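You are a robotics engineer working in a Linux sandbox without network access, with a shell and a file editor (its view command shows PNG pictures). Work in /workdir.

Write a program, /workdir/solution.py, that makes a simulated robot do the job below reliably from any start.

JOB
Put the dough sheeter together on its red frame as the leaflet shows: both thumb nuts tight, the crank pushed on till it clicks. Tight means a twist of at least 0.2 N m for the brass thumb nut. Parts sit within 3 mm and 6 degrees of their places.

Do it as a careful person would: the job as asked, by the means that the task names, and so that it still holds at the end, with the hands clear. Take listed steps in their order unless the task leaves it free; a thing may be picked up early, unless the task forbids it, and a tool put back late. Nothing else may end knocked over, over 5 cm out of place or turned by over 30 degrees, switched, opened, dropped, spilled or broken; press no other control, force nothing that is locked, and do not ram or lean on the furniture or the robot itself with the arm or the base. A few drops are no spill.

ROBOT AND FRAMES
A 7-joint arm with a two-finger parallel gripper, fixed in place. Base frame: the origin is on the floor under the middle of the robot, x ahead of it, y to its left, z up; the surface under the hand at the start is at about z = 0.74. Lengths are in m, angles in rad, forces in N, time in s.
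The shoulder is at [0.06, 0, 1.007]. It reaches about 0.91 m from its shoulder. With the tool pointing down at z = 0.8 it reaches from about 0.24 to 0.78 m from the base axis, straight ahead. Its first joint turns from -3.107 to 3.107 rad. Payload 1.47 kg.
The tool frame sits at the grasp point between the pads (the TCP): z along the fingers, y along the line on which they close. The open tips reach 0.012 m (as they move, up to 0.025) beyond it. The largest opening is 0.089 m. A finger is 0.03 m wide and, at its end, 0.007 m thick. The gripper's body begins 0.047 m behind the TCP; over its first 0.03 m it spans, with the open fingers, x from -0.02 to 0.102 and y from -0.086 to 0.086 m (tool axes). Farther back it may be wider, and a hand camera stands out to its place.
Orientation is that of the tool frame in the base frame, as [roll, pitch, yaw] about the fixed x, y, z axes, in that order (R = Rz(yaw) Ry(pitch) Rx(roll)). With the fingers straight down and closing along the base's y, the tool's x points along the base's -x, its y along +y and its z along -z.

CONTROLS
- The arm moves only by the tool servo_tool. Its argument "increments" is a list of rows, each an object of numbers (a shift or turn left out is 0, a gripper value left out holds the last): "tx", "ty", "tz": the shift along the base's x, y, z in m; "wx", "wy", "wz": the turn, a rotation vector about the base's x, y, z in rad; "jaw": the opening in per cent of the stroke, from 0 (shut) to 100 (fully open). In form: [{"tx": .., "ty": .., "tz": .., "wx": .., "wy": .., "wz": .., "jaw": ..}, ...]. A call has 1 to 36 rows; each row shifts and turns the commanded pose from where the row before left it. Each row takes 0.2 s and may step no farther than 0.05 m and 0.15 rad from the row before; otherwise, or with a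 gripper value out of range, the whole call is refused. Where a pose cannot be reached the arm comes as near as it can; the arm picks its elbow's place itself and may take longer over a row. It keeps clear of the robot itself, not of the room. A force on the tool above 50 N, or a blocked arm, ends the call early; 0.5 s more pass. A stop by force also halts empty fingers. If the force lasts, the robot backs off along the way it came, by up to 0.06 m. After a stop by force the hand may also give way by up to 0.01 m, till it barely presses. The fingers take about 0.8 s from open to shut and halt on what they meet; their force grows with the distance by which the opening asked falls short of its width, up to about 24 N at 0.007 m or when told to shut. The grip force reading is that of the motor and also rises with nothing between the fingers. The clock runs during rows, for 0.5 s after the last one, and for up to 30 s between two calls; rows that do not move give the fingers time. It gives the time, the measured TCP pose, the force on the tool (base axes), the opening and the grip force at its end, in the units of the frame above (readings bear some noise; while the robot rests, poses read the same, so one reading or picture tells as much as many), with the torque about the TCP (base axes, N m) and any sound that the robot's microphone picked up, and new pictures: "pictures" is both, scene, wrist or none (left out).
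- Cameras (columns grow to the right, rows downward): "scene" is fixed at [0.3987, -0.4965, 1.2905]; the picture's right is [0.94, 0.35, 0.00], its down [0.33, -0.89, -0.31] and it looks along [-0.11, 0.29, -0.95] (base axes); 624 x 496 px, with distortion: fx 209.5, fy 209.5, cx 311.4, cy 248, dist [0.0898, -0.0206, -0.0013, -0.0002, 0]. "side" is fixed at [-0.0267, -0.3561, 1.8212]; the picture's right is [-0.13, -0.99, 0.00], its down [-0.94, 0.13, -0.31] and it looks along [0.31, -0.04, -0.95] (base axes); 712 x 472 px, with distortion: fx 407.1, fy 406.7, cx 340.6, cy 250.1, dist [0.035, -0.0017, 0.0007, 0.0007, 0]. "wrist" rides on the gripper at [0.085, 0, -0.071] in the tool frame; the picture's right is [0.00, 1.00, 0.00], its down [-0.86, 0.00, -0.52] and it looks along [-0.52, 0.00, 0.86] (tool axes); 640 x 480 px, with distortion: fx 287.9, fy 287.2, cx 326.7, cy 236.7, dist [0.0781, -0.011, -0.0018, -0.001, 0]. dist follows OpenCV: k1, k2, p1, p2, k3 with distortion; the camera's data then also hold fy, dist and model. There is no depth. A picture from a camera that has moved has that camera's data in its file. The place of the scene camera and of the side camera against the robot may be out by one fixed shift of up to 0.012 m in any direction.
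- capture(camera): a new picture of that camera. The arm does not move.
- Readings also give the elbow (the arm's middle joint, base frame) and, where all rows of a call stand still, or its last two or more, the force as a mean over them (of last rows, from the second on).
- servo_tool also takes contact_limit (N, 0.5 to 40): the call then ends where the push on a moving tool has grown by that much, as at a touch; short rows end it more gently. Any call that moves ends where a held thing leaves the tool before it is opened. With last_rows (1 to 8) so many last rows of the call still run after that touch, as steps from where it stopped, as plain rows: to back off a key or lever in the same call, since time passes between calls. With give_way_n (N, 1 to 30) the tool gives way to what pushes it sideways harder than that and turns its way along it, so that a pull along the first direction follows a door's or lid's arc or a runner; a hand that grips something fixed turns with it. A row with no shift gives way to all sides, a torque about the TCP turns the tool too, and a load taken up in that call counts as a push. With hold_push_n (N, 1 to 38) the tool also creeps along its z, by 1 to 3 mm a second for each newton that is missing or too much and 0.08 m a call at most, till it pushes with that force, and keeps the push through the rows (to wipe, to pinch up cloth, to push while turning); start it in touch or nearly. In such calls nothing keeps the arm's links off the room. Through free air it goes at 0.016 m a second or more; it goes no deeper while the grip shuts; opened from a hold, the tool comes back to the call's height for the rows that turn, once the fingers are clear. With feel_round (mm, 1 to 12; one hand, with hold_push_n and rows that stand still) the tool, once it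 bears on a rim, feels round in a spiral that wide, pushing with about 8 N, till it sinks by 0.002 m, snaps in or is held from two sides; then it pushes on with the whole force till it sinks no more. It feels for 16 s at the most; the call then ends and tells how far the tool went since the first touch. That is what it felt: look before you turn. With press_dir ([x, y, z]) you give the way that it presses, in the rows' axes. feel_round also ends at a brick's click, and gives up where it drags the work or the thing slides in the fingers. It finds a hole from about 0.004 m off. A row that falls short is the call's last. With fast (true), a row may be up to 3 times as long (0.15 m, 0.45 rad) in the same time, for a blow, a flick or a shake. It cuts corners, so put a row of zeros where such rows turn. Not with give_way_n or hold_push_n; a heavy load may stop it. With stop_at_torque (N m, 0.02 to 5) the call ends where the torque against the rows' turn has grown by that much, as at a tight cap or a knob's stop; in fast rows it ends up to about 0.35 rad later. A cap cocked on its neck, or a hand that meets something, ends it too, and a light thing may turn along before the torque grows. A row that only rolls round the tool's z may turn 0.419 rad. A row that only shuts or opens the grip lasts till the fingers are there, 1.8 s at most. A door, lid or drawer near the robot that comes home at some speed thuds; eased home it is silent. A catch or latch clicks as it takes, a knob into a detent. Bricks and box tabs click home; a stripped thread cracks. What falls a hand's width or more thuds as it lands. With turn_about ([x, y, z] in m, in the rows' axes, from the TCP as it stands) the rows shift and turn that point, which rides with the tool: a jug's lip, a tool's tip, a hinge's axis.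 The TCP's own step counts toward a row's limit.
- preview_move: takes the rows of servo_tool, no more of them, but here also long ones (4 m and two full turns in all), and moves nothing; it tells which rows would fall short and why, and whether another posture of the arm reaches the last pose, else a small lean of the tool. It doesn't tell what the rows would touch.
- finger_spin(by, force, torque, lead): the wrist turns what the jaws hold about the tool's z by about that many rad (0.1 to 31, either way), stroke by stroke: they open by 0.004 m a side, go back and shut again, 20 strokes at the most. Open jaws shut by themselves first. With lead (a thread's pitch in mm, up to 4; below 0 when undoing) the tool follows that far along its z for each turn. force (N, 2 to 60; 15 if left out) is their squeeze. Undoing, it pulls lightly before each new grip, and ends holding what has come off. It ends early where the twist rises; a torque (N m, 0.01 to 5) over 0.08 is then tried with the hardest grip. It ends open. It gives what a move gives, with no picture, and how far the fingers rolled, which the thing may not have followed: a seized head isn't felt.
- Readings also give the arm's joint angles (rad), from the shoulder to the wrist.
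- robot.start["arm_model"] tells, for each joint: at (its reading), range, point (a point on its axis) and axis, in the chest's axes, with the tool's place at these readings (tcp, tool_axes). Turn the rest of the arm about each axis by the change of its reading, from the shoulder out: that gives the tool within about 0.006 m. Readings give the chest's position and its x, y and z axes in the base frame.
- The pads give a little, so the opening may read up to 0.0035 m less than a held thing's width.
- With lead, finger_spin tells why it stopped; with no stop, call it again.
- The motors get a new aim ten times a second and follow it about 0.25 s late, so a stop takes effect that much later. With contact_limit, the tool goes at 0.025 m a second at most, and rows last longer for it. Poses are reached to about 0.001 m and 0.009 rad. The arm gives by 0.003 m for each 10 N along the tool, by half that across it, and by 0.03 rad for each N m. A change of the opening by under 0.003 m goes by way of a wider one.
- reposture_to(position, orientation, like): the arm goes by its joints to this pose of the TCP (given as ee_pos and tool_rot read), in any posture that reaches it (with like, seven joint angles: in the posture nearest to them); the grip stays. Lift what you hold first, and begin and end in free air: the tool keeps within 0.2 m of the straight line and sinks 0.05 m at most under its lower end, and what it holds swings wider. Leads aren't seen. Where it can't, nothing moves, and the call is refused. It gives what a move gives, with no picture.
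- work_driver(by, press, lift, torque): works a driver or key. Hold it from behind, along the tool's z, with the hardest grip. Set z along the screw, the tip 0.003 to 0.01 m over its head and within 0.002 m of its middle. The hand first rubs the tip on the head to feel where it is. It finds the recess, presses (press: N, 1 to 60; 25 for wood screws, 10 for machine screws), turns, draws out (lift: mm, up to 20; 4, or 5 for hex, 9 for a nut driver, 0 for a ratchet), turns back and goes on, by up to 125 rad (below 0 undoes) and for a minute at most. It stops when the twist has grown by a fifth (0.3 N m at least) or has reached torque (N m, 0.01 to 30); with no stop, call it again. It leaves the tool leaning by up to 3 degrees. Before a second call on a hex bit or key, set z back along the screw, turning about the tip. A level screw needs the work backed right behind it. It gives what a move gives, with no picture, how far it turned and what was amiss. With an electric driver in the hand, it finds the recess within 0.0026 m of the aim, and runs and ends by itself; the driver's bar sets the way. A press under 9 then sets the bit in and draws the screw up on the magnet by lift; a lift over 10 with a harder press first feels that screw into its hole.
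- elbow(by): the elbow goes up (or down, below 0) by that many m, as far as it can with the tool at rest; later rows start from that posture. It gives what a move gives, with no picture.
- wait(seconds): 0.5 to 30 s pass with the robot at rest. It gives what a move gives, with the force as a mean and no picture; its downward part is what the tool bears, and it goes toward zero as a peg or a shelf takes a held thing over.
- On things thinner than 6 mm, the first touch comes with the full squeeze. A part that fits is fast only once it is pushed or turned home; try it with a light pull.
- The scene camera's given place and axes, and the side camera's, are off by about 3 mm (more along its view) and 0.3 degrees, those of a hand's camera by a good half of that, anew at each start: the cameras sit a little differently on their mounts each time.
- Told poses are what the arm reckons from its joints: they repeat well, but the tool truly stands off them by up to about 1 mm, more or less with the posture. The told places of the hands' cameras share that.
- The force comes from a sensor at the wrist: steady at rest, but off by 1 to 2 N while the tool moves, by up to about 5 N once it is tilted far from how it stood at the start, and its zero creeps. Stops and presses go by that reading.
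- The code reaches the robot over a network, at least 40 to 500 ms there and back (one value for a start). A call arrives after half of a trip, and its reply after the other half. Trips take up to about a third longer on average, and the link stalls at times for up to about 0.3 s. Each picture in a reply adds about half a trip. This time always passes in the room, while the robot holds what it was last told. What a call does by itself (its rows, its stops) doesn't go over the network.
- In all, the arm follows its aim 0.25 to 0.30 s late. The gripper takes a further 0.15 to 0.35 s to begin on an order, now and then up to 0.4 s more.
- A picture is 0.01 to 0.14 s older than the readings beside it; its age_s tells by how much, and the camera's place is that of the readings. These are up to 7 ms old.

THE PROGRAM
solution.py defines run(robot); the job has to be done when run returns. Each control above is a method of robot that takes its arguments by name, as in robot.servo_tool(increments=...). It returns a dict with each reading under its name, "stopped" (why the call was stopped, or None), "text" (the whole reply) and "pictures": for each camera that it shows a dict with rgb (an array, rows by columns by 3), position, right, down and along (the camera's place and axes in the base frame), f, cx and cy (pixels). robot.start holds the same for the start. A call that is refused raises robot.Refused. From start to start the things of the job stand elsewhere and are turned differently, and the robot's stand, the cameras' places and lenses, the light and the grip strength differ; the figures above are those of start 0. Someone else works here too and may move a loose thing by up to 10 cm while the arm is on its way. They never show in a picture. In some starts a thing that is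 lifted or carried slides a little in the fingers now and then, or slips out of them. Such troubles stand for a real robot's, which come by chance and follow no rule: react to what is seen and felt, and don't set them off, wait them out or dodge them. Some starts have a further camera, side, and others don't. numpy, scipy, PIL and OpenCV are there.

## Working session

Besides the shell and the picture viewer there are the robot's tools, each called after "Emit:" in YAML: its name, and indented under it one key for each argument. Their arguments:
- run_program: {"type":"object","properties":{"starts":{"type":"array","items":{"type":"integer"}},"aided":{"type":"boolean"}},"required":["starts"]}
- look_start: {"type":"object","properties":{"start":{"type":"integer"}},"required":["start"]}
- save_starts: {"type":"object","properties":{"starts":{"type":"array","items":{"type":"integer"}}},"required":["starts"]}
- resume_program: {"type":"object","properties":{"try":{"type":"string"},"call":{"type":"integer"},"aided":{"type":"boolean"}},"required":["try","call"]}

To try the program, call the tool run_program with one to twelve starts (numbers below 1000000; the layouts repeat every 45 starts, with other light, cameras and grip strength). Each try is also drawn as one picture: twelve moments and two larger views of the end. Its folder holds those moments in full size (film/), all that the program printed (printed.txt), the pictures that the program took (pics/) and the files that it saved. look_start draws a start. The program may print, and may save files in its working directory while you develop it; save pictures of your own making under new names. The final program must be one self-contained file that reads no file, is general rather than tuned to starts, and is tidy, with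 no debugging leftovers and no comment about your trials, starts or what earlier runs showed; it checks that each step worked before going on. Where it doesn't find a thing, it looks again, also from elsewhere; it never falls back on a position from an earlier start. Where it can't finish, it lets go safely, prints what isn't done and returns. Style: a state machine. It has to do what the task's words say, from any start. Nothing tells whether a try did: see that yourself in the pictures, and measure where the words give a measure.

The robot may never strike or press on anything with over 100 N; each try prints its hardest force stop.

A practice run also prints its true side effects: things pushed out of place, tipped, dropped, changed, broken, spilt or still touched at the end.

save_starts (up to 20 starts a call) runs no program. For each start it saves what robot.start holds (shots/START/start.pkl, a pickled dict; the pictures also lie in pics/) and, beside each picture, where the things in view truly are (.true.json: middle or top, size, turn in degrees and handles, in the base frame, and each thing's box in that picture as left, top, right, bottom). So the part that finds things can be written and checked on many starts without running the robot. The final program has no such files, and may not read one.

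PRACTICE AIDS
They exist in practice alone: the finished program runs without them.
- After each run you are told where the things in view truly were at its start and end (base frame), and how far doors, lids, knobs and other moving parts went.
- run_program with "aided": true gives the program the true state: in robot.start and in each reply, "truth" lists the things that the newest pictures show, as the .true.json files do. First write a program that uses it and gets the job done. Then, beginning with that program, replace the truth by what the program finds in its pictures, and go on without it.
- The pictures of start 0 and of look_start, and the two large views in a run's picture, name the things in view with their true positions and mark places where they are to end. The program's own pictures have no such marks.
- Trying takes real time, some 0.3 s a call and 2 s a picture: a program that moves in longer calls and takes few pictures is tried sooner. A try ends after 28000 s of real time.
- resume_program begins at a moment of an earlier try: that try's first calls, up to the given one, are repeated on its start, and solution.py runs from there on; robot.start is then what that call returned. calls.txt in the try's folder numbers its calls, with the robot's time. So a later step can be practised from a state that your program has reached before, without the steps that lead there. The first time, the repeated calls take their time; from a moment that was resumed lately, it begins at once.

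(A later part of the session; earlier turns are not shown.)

```bash
cd /workdir && cat src/g_plan.py src/f_arm.py
```

```text
# ---------------------------------------------------------------- grasps and ways

Grasp = collections.namedtuple("Grasp", "pose width cost")
Goal = collections.namedtuple("Goal", "pose cost seat", defaults=(0.0, None))
Reach = collections.namedtuple("Reach", "cost tool goal opening")
Plan = collections.namedtuple("Plan", "cost grasp pick place")

MOST_TILT = np.radians(66)
# How far a way rises over its lower end, and how far it draws in toward the robot.
DETOURS = ((0, 0), (0.03, 0), (0.06, 0), (0.1, 0), (0.14, 0), (0.06, 0.15), (0.12, 0.15), (0.18, 0), (0.18, 0.15),
           (0.24, 0.2))


def pinches(centre, turn, width, bites, slides=(0,), cost=0.0):
    """Grasps that close along the turned y at centre, from all round that line; lengths in mm.

    The tips reach past the centre by a bite. Earlier bites and short slides are preferred.
    """
    line = shift(*np.multiply(centre, MM)) @ turn
    return [Grasp(line @ shift(slide * MM) @ rot_y(tilt) @ DOWN @ side @ shift(z=bite * MM - fingertip(width * MM)),
                  width * MM, cost + 0.3 * rank + (slide / 25) ** 2)
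            for rank, bite in enumerate(bites) for slide in slides for side in (np.eye(4), HALF_TURN)
            for tilt in np.radians(np.arange(-180, 180, 10))]


GRASPS = {
    TRAY: pinches((0, 0, 9), STRAIGHT, 34.7, (5.5,), (0, -15, 15, -28, 28)),
    WHITE: pinches((0, 0, 10), ACROSS, 21.1, (6, 3, 0, -2), (0, -6, 6, -15, 15)),
    BLUE: pinches((0, 0, 15.75), ACROSS, 21.1, (3, -1, -4), (0, -6, 6)),
    DRIVE: pinches((2, 0, 0), STRAIGHT, 30, (10,), (0, -12, 12)) + pinches((2, 0, 0), STRAIGHT, 30, (4, 2), cost=2),
    IDLER: pinches((0, 0, 0), STRAIGHT, 30, (10,), (0, -12, 12)) + pinches((0, 0, 0), STRAIGHT, 30, (4, 2), cost=2),
    FEED: pinches((63.5, 0, 74), ACROSS, 3, (6,), (0, -6, 6)) + pinches((0, 0, 58), STRAIGHT, 53, (7,)),
    BRIDGE: pinches((0, 0, 19), STRAIGHT, 18, (8,), (0, -10, 10)) + pinches((0, 0, 19), STRAIGHT, 18, (2,), cost=2),
    NUT: pinches((0, 0, 11), STRAIGHT, 25.7, (7, 3, 0)),
    CRANK: pinches((18, 0, 21), STRAIGHT, 22, (7,)),
}
REGRASPS = {
    TRAY: pinches((40, 0, 9), STRAIGHT, 34.7, (6,)) + pinches((-40, 0, 9), STRAIGHT, 34.7, (6,))
    + pinches((40, 0, 9), ON_SIDE, 17.9, (8,)) + pinches((-40, 0, 9), ON_SIDE, 17.9, (8,))
    + pinches((0, 0, 9), STRAIGHT, 34.7, (1, -2), cost=1),
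    WHITE: pinches((0, 0, 10), STRAIGHT, 33.8, (3, 0)) + pinches((0, 0, 10), ON_SIDE, 19.8, (3, 0)),
    BLUE: pinches((0, 0, 15.75), STRAIGHT, 33.8, (3, 0)) + pinches((0, 0, 15.75), ON_SIDE, 31.3, (3, 0)),
    FEED: pinches((63.5, 15, 68), ACROSS, 3, (4,)) + pinches((63.5, -15, 68), ACROSS, 3, (4,))
    + pinches((63.5, 0, 22), ACROSS, 3, (4,)) + pinches((45, 0, 58), STRAIGHT, 53, (7,))
    + pinches((63.5, 0, 74), ACROSS, 3, (1,), (0, -14, 14), cost=1),
    BRIDGE: pinches((0, 0, 4), STRAIGHT, 63.8, (3,), cost=0.5) + pinches((0, 0, 19), ACROSS, 68, (6, 0, -3)),
    NUT: pinches((0, 0, 8), ON_SIDE, 16.1, (4, 0)),
    CRANK: pinches((40.2, 0, 46), STRAIGHT, 18, (6,)) + pinches((40.2, 0, 46), ACROSS, 18, (5, 2))
    + pinches((20, 0, 12.7), ACROSS, 61, (4,)),
}
ROLLS = [rot_x(a) for a in np.radians([0, -12, 12, -24, 24, -34, 34])]
LOOK_ALIKES = {
    TRAY: [STRAIGHT, HALF_TURN], WHITE: [STRAIGHT, HALF_TURN], FEED: [STRAIGHT, HALF_TURN],
    BLUE: [flip @ turn for flip in (STRAIGHT, shift(z=0.0315) @ UPSIDE_DOWN) for turn in (STRAIGHT, HALF_TURN)],
    BRIDGE: [STRAIGHT, HALF_TURN], CRANK: [STRAIGHT], DRIVE: ROLLS,
    IDLER: ROLLS + [HALF_TURN @ roll for roll in ROLLS], NUT: [rot_z(a) for a in np.arange(12) * np.pi / 6],
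}


def tilt_of(tool):
    return np.arccos(np.clip(-tool[..., 2, 2], -1, 1))


def way_out(goal):
    """The direction from which a thing goes to its goal: from above, or along its axis where that lies level."""
    return goal.pose[:3, 2] if goal.seat is not None and abs(goal.seat[2, 2]) < 0.5 else UP


def before(tool, goal):
    """A tool pose that lies on the way to a goal."""
    if way_out(goal) is not UP:
        return moved(tool, 0.025 * way_out(goal))
    return moved(tool, max(0.08, 0 if goal.seat is None else TABLE_Z + 0.2 - tool[2, 3]) * UP)


class Planner:
    """Chooses grasps and ways that the arm reaches and that keep the hand clear."""

    def __init__(self, chain, scene):
        self.chain, self.scene = chain, scene
        self.spurned = []
        self.column = Shape([rod(2, (0, 0), [(0, 60), (400, 60)], 12), box((-200, 100), (-130, 130), (-40, 10))], 10)
        self.column_pose = shift(*chain.shoulder[:2], TABLE_Z)

    def obstacles(self, but=None):
        return [(t.shape, t.pose) for t in self.scene.things if t is not but] + [(self.column, self.column_pose)]

    def posture_costs(self, tools, goals):
        """How awkward each tool pose is for the arm; endless where it, or the way to it, is out of reach."""
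        tools, on_frame = np.array(tools), goals[0].seat is not None
        both, reached = self.chain.solve([*tools, *map(before, tools, goals)])
        q, reached = both[:len(tools)], reached.reshape(2, -1).all(axis=0)
        bend = both[:, 3].reshape(2, -1).min(axis=0)
        wrist = tools[:, :3, 3] - 0.25 * tools[:, :3, 2] - self.chain.shoulder
        near = np.linalg.norm(wrist[:, :2], axis=1)
        cost = (3 * tilt_of(tools) ** 2 + 0.6 * (q[:, 6] / 2) ** 4 + ramp(-bend, -0.95, -0.72)
                + 4 * ramp(-near, -0.24, -0.08) + 0.5 * (q[:, 4] / 1.5) ** 2 + 3.3 * ramp(-q[:, 5], -0.7, -0.12))
        easy = (q[:, 5] > 0.35) & (np.abs(q[:, 4]) < 2.0) & (np.abs(q[:, 6]) < 2.7)
        return np.where(reached & (easy & (near > 0.16) | on_frame & (q[:, 3] > FOLDED)), cost, np.inf)

    def crowding(self, tools, opening, obstacles, least, slack=0.0):
        """A cost for how near the hand comes to things at these poses; endless where it would touch."""
        cost = 0.0
        for shape, needed, wanted, floor in ((fingers_at(opening), least, 0.005, 0.0025),
                                             (HAND_BODY, 0.004, 0.016, 0.012)):
            room = wanted
            for tool in tools:
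                if lowest(shape, tool) < TABLE_Z + floor - slack:
                    return np.inf
                for other, place in obstacles:
                    room = min(room, gap(shape, tool, other, place, wanted))
                    if room < needed - slack:
                        return np.inf
            cost += 1.5 * ((wanted - room) / (wanted - needed)) ** 2
        return cost

    def pick_cost(self, tool, grasp, obstacles):
        """The cost of coming down round the part, and the opening for that."""
        way = [moved(tool, height * UP) for height in (0, 0.015, 0.04, 0.08)]
        return min((self.crowding(way, grasp.width + spare, obstacles, 0.0015) + cost, grasp.width + spare)
                   for spare, cost in ((0.016, 0), (0.008, 0.7)))

    def place_cost(self, tool, goal, grasp, obstacles, slack=0.0):
        """The cost of letting go and drawing back, and the opening for that."""
        way = [moved(tool, length * way_out(goal)) for length in (0, 0.015, 0.04)]
        return min((self.crowding(way, grasp.width + spare, obstacles, 0.0005, slack) + cost, grasp.width + spare)
                   for spare, cost in ((0.014, 0), (0.008, 0.3), (0.004, 0.8)))

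    def reaches(self, grasps, goals):
        """For each grasp, the (cost, tool, goal) that the arm reaches with the part at a goal, cheapest first."""
        options = [(n, goal.pose @ grasp.pose, goal) for n, grasp in enumerate(grasps) for goal in goals]
        options = [(n, tool, goal) for n, tool, goal in options if tilt_of(tool) < MOST_TILT]
        table = [[] for _ in grasps]
        costs = self.posture_costs([o[1] for o in options], [o[2] for o in options]) if options else []
        for (n, tool, goal), cost in zip(options, costs):
            if np.isfinite(cost):
                table[n].append((cost + goal.cost, tool, goal))
        return [sorted(row, key=first) for row in table]

    def cheapest(self, row, judge, budget):
        best = Reach(budget, None, None, None)
        for cost, tool, goal in row:
            if cost < best.cost:
                extra, opening = judge(tool, goal)
                if cost + extra < best.cost:
                    best = Reach(cost + extra, tool, goal, opening)
        return best

    def placing(self, thing, grasp, goals, slack=0.0, others=None):
        """The best reach to one of the goals with the thing held so, or None."""
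        others = others or self.obstacles(thing)
        row = self.reaches([grasp], goals)[0]
        place = self.cheapest(row, lambda tool, goal: self.place_cost(tool, goal, grasp, others, slack), np.inf)
        return place if place.goal else None

    def transfer(self, thing, start, goals, budget=np.inf):
        """The best plan to take the thing from the pose start to one of the goals, or None."""
        kind, others = thing.kind, self.obstacles(thing)
        grasps = GRASPS[kind] + (REGRASPS.get(kind, []) if goals[0].seat is None else [])
        picks = self.reaches(grasps, [Goal(start @ turn) for turn in LOOK_ALIKES[kind]])
        usable = [n for n, row in enumerate(picks) if row]
        places = dict(zip(usable, self.reaches([grasps[n] for n in usable], goals)))
        floors = {n: grasps[n].cost + picks[n][0][0] + places[n][0][0] for n in usable if places[n]}
        best = None
        for n in sorted(floors, key=floors.get):
            grasp = grasps[n]
            if floors[n] >= budget:
                break
            cost = grasp.cost + sum(1.5 for other in self.spurned if other is grasp)
            pick = self.cheapest(picks[n], lambda tool, goal: self.pick_cost(
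                tool, grasp, others + [(thing.shape, goal.pose)]), budget - cost - places[n][0][0])
            if pick.goal is None:
                continue
            place = self.cheapest(places[n], lambda tool, goal: self.place_cost(tool, goal, grasp, others),
                                  budget - cost - pick.cost)
            if place.goal:
                budget = cost + pick.cost + place.cost
                best = Plan(budget, grasp, pick, place)
        return best

    def free_spots(self, thing):
        """Spots of the table in easy reach, those with the most room round them first."""
        inland = cv2.distanceTransform(self.scene.top, cv2.DIST_L2, 5) * MAP_CELL
        bare = cv2.distanceTransform(self.scene.bare, cv2.DIST_L2, 5) * MAP_CELL
        rows, columns = np.nonzero((np.minimum(inland - 0.04, bare - 0.005) > thing.shape.radius)[::6, ::6])
        spots = np.c_[MAP_CORNER + np.c_[columns, rows] * 6 * MAP_CELL, np.full(len(rows), TABLE_Z + 0.01)]
        away = np.linalg.norm((spots - self.chain.shoulder)[:, :2], axis=1)
        room = np.min([np.linalg.norm((spots[:, None] - apply(t.pose, t.shape.probes[::3]))[..., :2], axis=2).min(axis=1)
                       for t in self.scene.things if t is not thing], axis=0) - thing.shape.radius
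        merit = np.minimum(room, 0.1) - 0.3 * np.abs(away - 0.47) - 0.05 * np.linalg.norm(spots - thing.middle, axis=1)
        chosen = []
        for n in np.argsort(-merit):
            if room[n] > 0.015 and 0.28 < away[n] < 0.68 and all(np.linalg.norm(spots[n] - other) > 0.09 for other in chosen):
                chosen.append(spots[n])
        return chosen[:4]

    def stages(self, kind, spot, turns=(STRAIGHT,)):
        """Goals for setting a thing down at a spot."""
        return [Goal(shift(*spot[:2]) @ rot_z(yaw) @ lying @ turn, 0.0 if lying is kind.tumbled[0] else 1.0)
                for lying in kind.tumbled for turn in turns
                for yaw in np.arange(0, kind.span_of_yaws(lying) + 0.001, np.pi / 4)]

    def staging(self, thing, goals):
        """A plan to set the thing down where it is fewer moves from a goal, or None."""
        kind = thing.kind
        for most_moves in (1, 3):
            for spot in self.free_spots(thing):
                waiting, onward = self.stages(kind, spot), goals
                for _ in range(most_moves):
                    plans = [self.transfer(thing, stage.pose, onward) for stage in waiting]
                    onward = [Goal(stage.pose @ turn, stage.cost + plan.cost)
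                              for stage, plan in zip(waiting, plans) if plan for turn in LOOK_ALIKES[kind]]
                    waiting = [stage for stage, plan in zip(waiting, plans) if not plan]
                    if not onward:
                        break
                    plan = self.transfer(thing, thing.pose, onward)
                    if plan:
                        return plan
        return None

    def clear(self, tools, shapes, obstacles, room):
        """Whether the shapes (each with its pose in tool axes) keep this room at all the tool poses."""
        return all(lowest(shape, tool @ held) > TABLE_Z + room
                   and all(gap(shape, tool @ held, other, place, room) >= room for other, place in obstacles)
                   for tool in tools for shape, held in shapes)

    def routes(self, start, target, shapes, obstacles):
        """Ways of poses from start up, across and to the target or a point above it, clear of all things."""
        for room, (rise, pull) in itertools.product((0.018, 0.007), DETOURS):
            level = min(start[2, 3], target[2, 3]) + rise
            if rise >= 0.1:
                level = max(level, start[2, 3], target[2, 3])
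            ends = [moved(T, max(0, level - T[2, 3]) * UP) for T in (start, target)]
            inner = [moved(T, pull * unit((self.chain.shoulder - T[:3, 3]) * [1, 1, 0])) for T in ends
                     if pull and np.linalg.norm((self.chain.shoulder - T[:3, 3])[:2]) > 0.33 + pull]
            postures = self.chain.solve([ends[0]] + inner + [ends[1]])[0]
            path = [postures[:1]]
            for a, b in zip(postures, postures[1:]):
                tools = self.chain.forward(np.linspace(a, b, 30))[0]
                length = np.linalg.norm(np.diff(tools[:, :3, 3], axis=0), axis=1).sum()
                turn = sum(np.linalg.norm(rotvec_of(inv(p) @ q)) for p, q in zip(tools, tools[1:]))
                path.append(np.linspace(a, b, 2 + int(max(length / 0.037, turn / 0.13)))[1:])
            tools = self.chain.forward(np.vstack(path))[0]
            if self.clear(np.roll(tools, len(tools) // 2, axis=0), shapes, obstacles, room):
                yield list(tools)


# ---------------------------------------------------------------- the arm

FULL_OPENING = 0.089
FOLDED = 2.4
DOWN = rot_x(np.pi)


class Trouble(Exception):
    """A step did not go as planned."""


def jaw(opening):
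    return float(np.clip(100 * opening / FULL_OPENING, 0, 100))


class Kinematics:
    """The arm's chain, for many postures at once."""

    def __init__(self, start):
        model = start["arm_model"]
        chest = pose(start["chest position"])
        chest[:3, :3] = np.array(start["chest axes"]).T
        self.zero = np.array(model["at"])
        self.points = apply(chest, model["point"])
        self.axes = np.array([chest[:3, :3] @ unit(a) for a in model["axis"]])
        self.tool = pose(model["tcp"])
        self.tool[:3, :3] = Rotation.from_matrix(np.array(model["tool_axes"]).T).as_matrix()
        self.tool = chest @ self.tool
        self.shoulder = self.points[0]
        self.limits = np.array(model["range"]) + [0.12, -0.12]
        self.limits[3], self.limits[4] = (0.72, 3.13), (-4.7, 4.7)

    def forward(self, q):
        """The tool's poses, and each joint's place and axis."""
        T = np.tile(np.eye(4), (len(q), 1, 1))
        link = T.copy()
        points, axes = [], []
        for j in range(7):
            points.append(T[:, :3, :3] @ self.points[j] + T[:, :3, 3])
            axes.append(T[:, :3, :3] @ self.axes[j])
            link[:, :3, :3] = Rotation.from_rotvec(np.outer(q[:, j] - self.zero[j], self.axes[j])).as_matrix()
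            link[:, :3, 3] = self.points[j] - link[:, :3, :3] @ self.points[j]
            T = T @ link
        return T @ self.tool, np.stack(points, axis=1), np.stack(axes, axis=1)

    def natural(self, targets):
        """A first guess with the elbow up."""
        wrist = targets[:, :3, 3] - 0.25 * targets[:, :3, 2] - self.shoulder
        bearing = np.arctan2(wrist[:, 1], wrist[:, 0])
        side = np.c_[-np.sin(bearing), np.cos(bearing), 0 * bearing]
        q = np.tile([0, 0.3, 0, 1.7, 0, 1.1, 0], (len(targets), 1))
        q[:, 0] = bearing
        q[:, 6] = np.arctan2(-np.sum(targets[:, :3, 0] * side, axis=1), -np.sum(targets[:, :3, 1] * side, axis=1))
        return q

    def solve(self, targets):
        """Joint angles for each pose, and whether they reach it; the wrist turns over only where it has to."""
        targets = np.array(targets)
        guess = self.natural(targets)
        q, reached = self.refine(targets, guess)
        tucked = np.flatnonzero((q[:, 3] > FOLDED) & ((q[:, 5] < 0.1) | ~reached) & (np.abs(guess[:, 6]) > 1.5))
        if len(tucked):
            guess[:, 1:] = np.c_[np.tile([-0.1, 0, 2.8, np.pi, 0.4], (len(q), 1)), wrap(guess[:, 6] - np.pi)]
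            other, works = self.refine(targets[tucked], guess[tucked])
            q[tucked[works]], reached[tucked[works]] = other[works], True
        q[:, 4] = wrap(q[:, 4])
        return q, reached

    def refine(self, targets, q):
        ease = np.array([1, 1, 0.15, 1, 1, 1, 1])
        for _ in range(30):
            T, points, axes = self.forward(q)
            turn = Rotation.from_matrix(targets[:, :3, :3] @ T[:, :3, :3].transpose(0, 2, 1)).as_rotvec()
            error = np.c_[targets[:, :3, 3] - T[:, :3, 3], 0.3 * turn]
            reached = np.linalg.norm(error, axis=1) < 5e-4
            if reached.all():
                break
            J = np.concatenate([np.cross(axes, T[:, None, :3, 3] - points), 0.3 * axes], axis=2) * ease[:, None]
            square = J.transpose(0, 2, 1) @ J + 1e-4 * np.eye(6)
            step = (J @ np.linalg.solve(square, error[..., None]))[..., 0] * ease
            step *= 0.4 / np.maximum(0.4, np.abs(step).max(axis=1, keepdims=True))
            q = np.clip(q + step, self.limits[:, 0], self.limits[:, 1])
        return q, reached


class Arm:
    """Moves the tool, and keeps the last readings."""

    def __init__(self, robot):
        self.robot = robot
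        self.chain = Kinematics(robot.start)
        self.reply = robot.start
        self.camera_error = np.eye(4)
        self.sounds = ""

    @property
    def tool(self):
        T = pose(self.reply["ee_pos"])
        T[:3, :3] = Rotation.from_euler("xyz", self.reply["tool_rot"]).as_matrix()
        return T

    @property
    def joints(self):
        return np.array(self.reply["joint angles"])

    @property
    def opening(self):
        return self.reply["gripper_width"]

    def call(self, control, **arguments):
        """Runs a control of the robot; tells why it was stopped, or None."""
        self.reply = control(**arguments)
        self.sounds += "".join(line for line in self.reply["text"].splitlines() if line.startswith("heard"))
        return self.reply["stopped"]

    def send(self, rows, **options):
        return self.call(self.robot.servo_tool, increments=rows, **options)

    def follow(self, poses, step=0.045, opening=None, still=0, picture=False, **options):
        """Goes through the poses in straight lines, with rows of up to step; tells why it was stopped, or None."""
        rows, last = [], self.tool
        for target, length in zip(poses, np.broadcast_to(step, len(poses))):
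            offset, turn = target[:3, 3] - last[:3, 3], rotvec_of(target @ inv(last))
            count = int(np.ceil(max(np.linalg.norm(offset) / length, np.linalg.norm(turn) / 0.145, 1e-6)))
            row = dict(zip(("tx", "ty", "tz", "wx", "wy", "wz"), (np.r_[offset, turn] / count).tolist()))
            rows += [dict(row) for _ in range(count)]
            last = target
        rows += [{"tx": 0.0} for _ in range(still)]
        if opening is not None:
            rows[0]["jaw"] = jaw(opening)
        for done in range(0, len(rows), 36):
            shoot = picture and done + 36 >= len(rows)
            stopped = self.send(rows[done:done + 36], pictures="wrist" if shoot else "none", **options)
            if stopped:
                return stopped
        return None

    def set_opening(self, opening):
        self.send([{"jaw": jaw(opening)}])

    def spin(self, **options):
        """Turns what is between the fingers; tells why that was stopped, or None."""
        return self.call(self.robot.finger_spin, **options)

    def rise_to(self, height, step=0.02):
        self.follow([moved(self.tool, max(0.0, height - self.tool[2, 3]) * UP)], step=step)

    def raise_elbow(self):
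        """Brings the elbow back up where it has sagged sideways."""
        elbows = self.chain.forward(np.array([self.chain.solve([self.tool])[0][0], self.joints]))[1][:, 3]
        if np.linalg.norm(elbows[0] - elbows[1]) > 0.05:
            try:
                self.call(self.robot.elbow, by=0.3)
            except self.robot.Refused:
                pass

    def reposture(self, target):
        """Goes by the joints into the elbow-up posture, where the arm finds a way."""
        try:
            self.call(self.robot.reposture_to, position=target[:3, 3].tolist(),
                      orientation=Rotation.from_matrix(target[:3, :3]).as_euler("xyz").tolist(),
                      like=self.chain.solve([target])[0][0].tolist())
        except self.robot.Refused:
            pass

    def straighten(self):
        """Goes back into the elbow-up posture, high over the table, if the arm has swung out of it."""
        if np.abs(self.chain.solve([self.tool])[0][0] - self.joints).max() > 1.2 or self.joints[5] < 0.2:
            self.rise_to(TABLE_Z + 0.36)
            self.reposture(shift(*self.chain.shoulder[:2]) @ rot_z(heading(self.tool[:3, 3])) @ shift(0.42, 0, 1.1) @ DOWN)

    def view(self):
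        """The hand camera's picture from the present pose."""
        if "wrist" not in self.reply["pictures"]:
            self.follow([], still=1, picture=True)
        return View(self.reply["pictures"]["wrist"], self.camera_error, self.tool, self.opening)
```

```bash
cd /workdir && cat src/a_head.py src/d_vision.py
```

```text
"""Assembles the dough sheeter on its red frame, in the order of the leaflet."""
import collections
import functools
import itertools
import operator

import cv2
import numpy as np
from scipy.spatial import ConvexHull
from scipy.spatial.transform import Rotation

MM = 0.001
TABLE_Z = 0.74
UP = np.array([0.0, 0.0, 1.0])
first = operator.itemgetter(0)


# ---------------------------------------------------------------- poses

def unit(v):
    v = np.asarray(v, float)
    return v / np.linalg.norm(v)


def wrap(angle, period=2 * np.pi):
    return (angle + period / 2) % period - period / 2


def pose(position=(0, 0, 0), rotvec=(0, 0, 0)):
    T = np.eye(4)
    T[:3, :3] = cv2.Rodrigues(np.asarray(rotvec, float))[0]
    T[:3, 3] = position
    return T


def shift(x=0.0, y=0.0, z=0.0):
    return pose((x, y, z))


def rot_x(a):
    return pose(rotvec=(a, 0, 0))


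def rot_y(a):
    return pose(rotvec=(0, a, 0))


def rot_z(a):
    return pose(rotvec=(0, 0, a))


def inv(T):
    out = np.eye(4)
    out[:3, :3] = T[:3, :3].T
    out[:3, 3] = -T[:3, :3].T @ T[:3, 3]
    return out


def apply(T, points):
    return np.asarray(points, float) @ T[:3, :3].T + T[:3, 3]


def rotvec_of(T):
    return Rotation.from_matrix(T[:3, :3]).as_rotvec()


def twist_of(T):
    return np.r_[T[:3, 3], rotvec_of(T)]


def heading(v):
    return float(np.arctan2(v[1], v[0]))


def adjoint(T):
    """Carries a small (shift, turn) from the axes of T into the outer axes."""
    A = np.zeros((6, 6))
    A[:3, :3] = A[3:, 3:] = T[:3, :3]
    A[:3, 3:] = np.cross(T[:3, 3], T[:3, :3].T).T
    return A


def moved(T, offset):
    out = T.copy()
    out[:3, 3] += offset
    return out


# ---------------------------------------------------------------- pictures

Outline = collections.namedtuple("Outline", "index pixels normals weights share")
Support = collections.namedtuple("Support", "rating share amount")

EDGE_BY_CHANCE = 30
MAP_CORNER, MAP_CELL, MAP_SIZE = np.array([-0.5, -1.05]), 0.003, (540, 700)


@functools.cache
def undistortion(lens, size):
    fx, fy, cx, cy = lens[:4]
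    K = np.array([[fx, 0, cx], [0, fy, cy], [0, 0, 1]])
    return cv2.initUndistortRectifyMap(K, np.array(lens[4:]), None, K, size, cv2.CV_32F)


def blur(image, sigma):
    return cv2.GaussianBlur(image, (0, 0), sigma)


def disc(radius):
    return cv2.getStructuringElement(cv2.MORPH_ELLIPSE, (2 * radius + 1, 2 * radius + 1))


def ramp(values, low, high):
    return np.clip((values - low) / (high - low), 0, 1)


class View:
    """A picture of the hand camera, freed of distortion, with the camera's pose."""

    def __init__(self, picture, camera_error, tool, opening):
        lens = (picture["f"], picture["fy"], picture["cx"], picture["cy"], *np.ravel(picture["dist"]).tolist())
        self.height, self.width = picture["rgb"].shape[:2]
        columns, rows = undistortion(lens, (self.width, self.height))
        self.focal, self.centre = np.array(lens[:2]), np.array(lens[2:4])
        self.image = blur(cv2.remap(picture["rgb"].astype(np.float32), columns, rows, cv2.INTER_CUBIC), 0.5)
        inside = (columns > 1) & (columns < self.width - 2) & (rows > 1) & (rows < 0.92 * self.height)
        self.usable = cv2.erode(inside.astype(np.uint8), disc(3), borderValue=0) > 0
        self.told = pose(picture["position"])
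        self.told[:3, :3] = Rotation.from_matrix(
            np.array([picture["right"], picture["down"], picture["along"]]).T).as_matrix()
        self.pose = self.told @ camera_error
        self.tool, self.hand = tool, fingers_at(opening)
        self.tints, self.widened = {}, {}

    @property
    def eye(self):
        return self.pose[:3, 3]

    def pixels(self, points):
        local = apply(inv(self.pose), points)
        return local[..., :2] / np.maximum(local[..., 2:], 0.005) * self.focal + self.centre

    def cells(self, points, offsets):
        """The column and row of each point under each offset, held to the picture's border."""
        x, y, z = (apply(inv(self.pose), points).T.astype(np.float32)[:, None, :]
                   + (offsets @ self.pose[:3, :3]).T.astype(np.float32)[:, :, None])
        z = np.maximum(z, 0.005)
        return [np.clip(c / z * np.float32(self.focal[k]) + np.float32(self.centre[k] + 0.5), 0, size - 1).astype(int)
                for k, (c, size) in enumerate(((x, self.width), (y, self.height)))]

    def on_level(self, pixels, z):
        """Where the rays through these pixels meet the height z."""
        flat = (np.atleast_2d(pixels) - self.centre) / self.focal
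        rays = np.c_[flat, np.ones(len(flat))] @ self.pose[:3, :3].T
        return self.eye + rays * (z - self.eye[2]) / np.minimum(rays[:, 2:], -0.05)

    def at(self, image, pixels):
        """The image's values at these pixels, and 0 outside it."""
        u, v = np.round(pixels).astype(int).T
        inside = (u >= 0) & (u < self.width) & (v >= 0) & (v < self.height)
        return image[v * inside, u * inside] * inside

    def covers(self, point, radius):
        """Whether a good part of a ball round the point shows."""
        ring = point + 0.6 * radius * np.array([[0, 0, 0], [1, 0, 0], [-1, 0, 0], [0, 1, 0], [0, -1, 0]])
        return self.at(self.clear, self.pixels(ring)).sum() >= 2

    def silhouette(self, shape, T, grow=0):
        mask = np.zeros((self.height, self.width), np.uint8)
        for solid in shape.solids:
            points = apply(T, solid)
            if apply(inv(self.pose), points)[:, 2].min() > 0.005:
                cv2.fillConvexPoly(mask, cv2.convexHull(self.pixels(points).round().astype(np.int32)), 1)
        return cv2.dilate(mask, disc(grow)) > 0

    def clear(self):
        """The pixels that the hand does not cover."""
        return self.usable & ~self.silhouette(self.hand, self.tool, 4)

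    def slopes(self):
        smooth = blur(self.image, 0.5)
        return [cv2.Sobel(smooth, cv2.CV_32F, dx, 1 - dx, scale=1 / 8) for dx in (1, 0)]

    def steepness(self):
        return np.sqrt(sum(slope ** 2 for slope in self.slopes()).sum(axis=2))

    def edge_maps(self):
        """For each of twelve directions, how well each pixel passes for an edge across it, in per cent."""
        gx, gy = self.slopes()
        xx, xy, yy = ((a * b).sum(axis=2) for a, b in ((gx, gx), (gx, gy), (gy, gy)))
        maps = []
        for angle in np.arange(12) * np.pi / 12:
            c, s = np.float32(np.cos(angle)), np.float32(np.sin(angle))
            square = np.maximum(c * c * xx + 2 * c * s * xy + s * s * yy, 0)
            across, along = np.sqrt(square), np.sqrt(np.maximum(xx + yy - square, 0))
            line = cv2.line(np.zeros((3, 3), np.uint8), (round(1 - c), round(1 - s)), (round(1 + c), round(1 + s)), 1)
            crest = across / (cv2.dilate(across, line) + 1e-3)
            straight = ramp(across / (across + along + 1e-3), 0.55, 0.75)
            maps.append((100 * ramp(across, 2.5, 9) * straight * ramp(crest, 0.45, 0.9) + 0.5).astype(np.uint8))
        return np.array(maps)

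    def evidence(self, grow):
        """The edge maps, widened: above 0 for an edge, below 0 for none, 0 where nothing shows."""
        if grow not in self.widened:
            kernel = np.ones((grow + 1, grow + 1), np.uint8)
            maps = np.array([cv2.dilate(m, kernel) for m in self.edge_maps], np.int8)
            self.widened = dict(list(self.widened.items())[-1:]) | {grow: (maps - EDGE_BY_CHANCE) * self.clear}
        return self.widened[grow]

    def chroma(self):
        logs = np.log(np.maximum(blur(self.image, 0.8), 0) + 4)
        return logs[..., [0, 2]] - logs[..., [1]]

    def dark(self):
        brightness = self.image.max(axis=2)
        return cv2.dilate((brightness < 0.3 * np.median(brightness)).astype(np.float32), disc(2))

    def tint(self, name, table_chroma):
        """How well each pixel goes with a colour, judged against that of the table."""
        if name not in self.tints:
            red, blue = np.moveaxis(self.chroma - table_chroma, 2, 0)
            if name == "red":
                fit_ = ramp(red, 0.45, 0.6) * ramp(blue, -0.25, -0.15)
            elif name == "blue":
                fit_ = ramp(blue - red, 0.4, 0.6) * ramp(blue, 0.2, 0.3)
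            elif name == "yellow":
                fit_ = ramp(-blue, 0.4, 0.55)
            elif name == "brown":
                fit_ = ramp(red, 0.12, 0.2) * ramp(-blue, 0.05, 0.12) * ramp(blue, -0.6, -0.45)
            elif name == "green":
                fit_ = ramp(-red, 0.25, 0.4) * ramp(-blue, -0.25, -0.15)
            elif name == "bare":
                fit_ = (blur(np.hypot(red, blue), 1.5) < 0.06) & (blur(self.steepness, 1.5) < 5.5)
            else:
                busy = cv2.morphologyEx((self.steepness > 9).astype(np.float32), cv2.MORPH_CLOSE, disc(3))
                fit_ = np.maximum(busy, ramp(blur(np.hypot(red, blue), 1.0), 0.05, 0.1))
            self.tints[name] = (fit_ * self.clear).astype(np.float16)
        return self.tints[name].astype(np.float32)

    def from_above(self, image, z):
        """The image laid on the height z, in the cells of the table's map."""
        seen = inv(self.pose) @ shift(*MAP_CORNER, z)
        K = np.array([[self.focal[0], 0, self.centre[0]], [0, self.focal[1], self.centre[1]], [0, 0, 1]])
        H = K @ np.c_[seen[:3, :2] * MAP_CELL, seen[:3, 3]]
        flat = cv2.warpPerspective(image.astype(np.float32), H, MAP_SIZE, flags=cv2.WARP_INVERSE_MAP | 1)
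        return flat * (np.add.outer(H[2, 1] * np.arange(MAP_SIZE[1]), H[2, 0] * np.arange(MAP_SIZE[0])) > -H[2, 2])

    def outline(self, shape, T, blockers=(), most=900):
        """The shape's edge points that show in the picture."""
        index = shape.edges_seen(apply(inv(T), self.eye), most)
        points = apply(T, shape.points[index])
        pixels = self.pixels(points)
        keep = self.at(self.usable, pixels) & ((points - self.eye) @ self.pose[:3, 2] > 0.03)
        for other, place, margin in [(self.hand, self.tool, 0.0015)] + [(s, P, -2e-4) for s, P in blockers]:
            if keep.any():
                keep[keep] = ~other.hides(apply(inv(place), points[keep]), apply(inv(place), self.eye), margin)
        share = keep.sum() / max(len(keep), 1)
        index, points, pixels = index[keep], points[keep], pixels[keep]
        along = self.pixels(points + shape.lengths[index, None] * shape.tangents[index] @ T[:3, :3].T) - pixels
        lengths = np.linalg.norm(along, axis=1) + 1e-9
        return Outline(index, pixels, along[:, ::-1] * [1, -1] / lengths[:, None], np.minimum(lengths / 4, 1), share)

    def nearest_edges(self, pixels, normals, reach):
        """How far along each normal the picture's nearest edge lies, and how strong it is."""
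        steps = np.arange(-reach - 1.5, reach + 1.51, 0.5)
        line = pixels[:, None] + normals[:, None] * steps[None, :, None]
        profile = 0
        for aside in (-1.5, 0, 1.5):
            spots = (line + aside * (normals[:, ::-1] * [-1, 1])[:, None]).astype(np.float32)
            profile = profile + cv2.remap(self.image, spots[..., 0], spots[..., 1], cv2.INTER_CUBIC) / 3
        slope, steps = np.linalg.norm(profile[:, 2:] - profile[:, :-2], axis=2), steps[2:-2]
        before, here, after = slope[:, :-2], slope[:, 1:-1], slope[:, 2:]
        merit = (here >= np.maximum(before, after)) * np.minimum(here, 25) * np.exp(-(steps / reach) ** 2)
        pick = np.arange(len(pixels)), merit.argmax(axis=1)
        a, b, c = before[pick], here[pick], after[pick]
        offsets = steps[pick[1]] + np.clip(0.25 * (a - c) / np.minimum(a - 2 * b + c, -1e-6), -0.5, 0.5)
        return offsets, b * (merit[pick] > 0)

    def equations(self, shape, T, blockers, reach):
        """The normal equations for a small (shift, turn) of T in its own axes."""
        index, pixels, normals, weights, _ = self.outline(shape, T, blockers)
        if len(index) == 0:
            return np.zeros((6, 6)), np.zeros(6)
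        offsets, strengths = self.nearest_edges(pixels, normals, reach)
        weights = weights * ramp(strengths, 3, 13) / (1 + (offsets / (0.35 * reach)) ** 2)
        seen = inv(self.pose) @ T
        local = apply(seen, shape.points[index])
        flat = normals * self.focal / local[:, 2:]
        pull = np.c_[flat, -np.sum(flat * local[:, :2], axis=1) / local[:, 2]] @ seen[:3, :3]
        J = np.c_[pull, np.cross(shape.points[index], pull)]
        return J.T @ (J * weights[:, None]), J.T @ (weights * offsets)

    def support(self, shape, T, blockers=()):
        """How far above chance the picture bears out the edges that show, their share of all, and their amount."""
        _, pixels, normals, weights, share = self.outline(shape, T, blockers)
        if len(pixels) < 8:
            return Support(0.0, 0.0, 0.0)
        offsets, _ = self.nearest_edges(pixels, normals, 2)
        u, v = np.round(pixels + normals * np.clip(offsets, -0.8, 0.8)[:, None]).astype(int).T
        found = np.average(self.edge_maps[direction_bins(normals), v, u], weights=weights)
        return Support((float(found) - EDGE_BY_CHANCE) / 100, share, weights.sum())


def direction_bins(normals):
    return np.round(np.arctan2(normals[:, 1], normals[:, 0]) * 12 / np.pi).astype(int) % 12


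def spread(shifts, turns, axes=np.eye(4)):
    """Prior weights for a pose that is unsure by these shifts and turns; axes is that pose in their frame."""
    carry = adjoint(axes)
    return carry.T @ np.diag(np.r_[np.broadcast_to(shifts, 3), np.broadcast_to(turns, 3)] ** -2.0) @ carry


def level_freedom(T):
    """Prior weights for a thing that can only slide and turn on a level surface."""
    return spread((0.01, 0.01, 1e-4), (1e-3, 1e-3, 0.3), moved(T, -T[:3, 3]))


def fit(shape, start, views, prior, blockers=(), reaches=(3, 2, 2, 1.5, 1.5)):
    """The pose near start at which the shape's edges lie on those in the pictures."""
    T = start
    for reach in reaches:
        H, g = prior.copy(), -prior @ twist_of(inv(start) @ T)
        for view in views:
            dH, dg = view.equations(shape, T, blockers, reach)
            H, g = H + dH, g + dg
        step = np.linalg.solve(H, g)
        T = T @ pose(step[:3], step[3:])
    return T


def backing(shape, T, views, blockers=()):
    """The support of several pictures taken together."""
    rating, share, amount = np.array([view.support(shape, T, blockers) for view in views]).T
    return Support(rating @ amount / max(amount.sum(), 1e-6), share.max(), amount.sum())


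def calibrate(shape, start, views):
    """Fits the camera's offset on its mount together with one thing's pose; gives both."""
    views = [view for view in views if view.covers(apply(start, shape.middle), shape.radius)]
    starts = [start @ rot_z(yaw) for yaw in np.linspace(-0.016, 0.016, 5)]
    seen = [fit(shape, scan(shape, starts, [view], grid_of(0.009, 0.001), 0.001)[0][1], [view],
                spread(0.004, (0.004, 0.004, 0.05))) for view in views]
    T, error = start, np.eye(4)
    prior = np.zeros((12, 12))
    prior[:6, :6], prior[6:, 6:] = level_freedom(start), spread((0.002, 0.002, 0.005), 0.004)
    for reach in (2, 3, 3, 2, 2, 1.5, 1.5):
        H, g = prior.copy(), -prior @ np.r_[twist_of(inv(start) @ T), twist_of(error)]
        for view, place in zip(views, seen):
            view.pose = view.told @ error
            dH, dg = view.equations(shape, place, (), reach)
            dg = dg + dH @ twist_of(inv(T) @ place)
            carry = -adjoint(inv(T) @ view.pose)
            slack = dH @ carry @ np.linalg.inv(carry.T @ dH @ carry + spread(0.0004, 0.001)) @ carry.T
            both = np.c_[np.eye(6), carry]
            H, g = H + both.T @ (dH - slack @ dH) @ both, g + both.T @ (dg - slack @ dg)
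        step = np.linalg.solve(H, g)
        T, error = T @ pose(step[:3], step[3:6]), error @ pose(step[6:9], step[9:])
        seen = [T] * len(views)
    return T, error


def grid_of(span, step, axes=((1, 0, 0), (0, 1, 0))):
    """Offsets that fill a disc in the plane of two axes."""
    line = np.arange(-round(span / step), round(span / step) + 1) * step
    return np.array([(a, b) for a in line for b in line if np.hypot(a, b) <= span + step / 2]) @ np.array(axes)


def scan(shape, starts, views, grid, step, tints=None, blockers=()):
    """Tries each start under each offset of the grid; gives each one's best (score, pose), best first."""
    found = []
    for T in starts:
        edges, colour, shown = np.zeros((3, len(grid)))
        for n, view in enumerate(views):
            index = shape.edges_seen(apply(inv(T), view.eye), 220)
            if blockers:
                index = view.outline(shape, T, blockers, 400)[0]
            if len(index) < 8:
                continue
            points = apply(T, shape.points[index])
            along = view.pixels(points + 1e-4 * shape.tangents[index] @ T[:3, :3].T) - view.pixels(points)
            distance = np.median(np.linalg.norm(points - view.eye, axis=1))
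            maps = view.evidence(int(np.clip(round(step * view.focal[0] / distance), 1, 12)))
            u, v = view.cells(points, grid)
            edges += maps[direction_bins(along[:, ::-1] * [1, -1]), v, u].mean(axis=1) / 100
            shown += view.clear[v, u].mean(axis=1)
            if tints:
                u, v = view.cells(apply(T, shape.inner[:30]), grid)
                colour += ((tints[n][v, u] - 0.5) * view.clear[v, u]).mean(axis=1)
        scores = (edges + 0.4 * colour) / (shown + 0.3)
        found.append((scores.max(), moved(T, grid[scores.argmax()])))
    return sorted(found, key=first, reverse=True)
```

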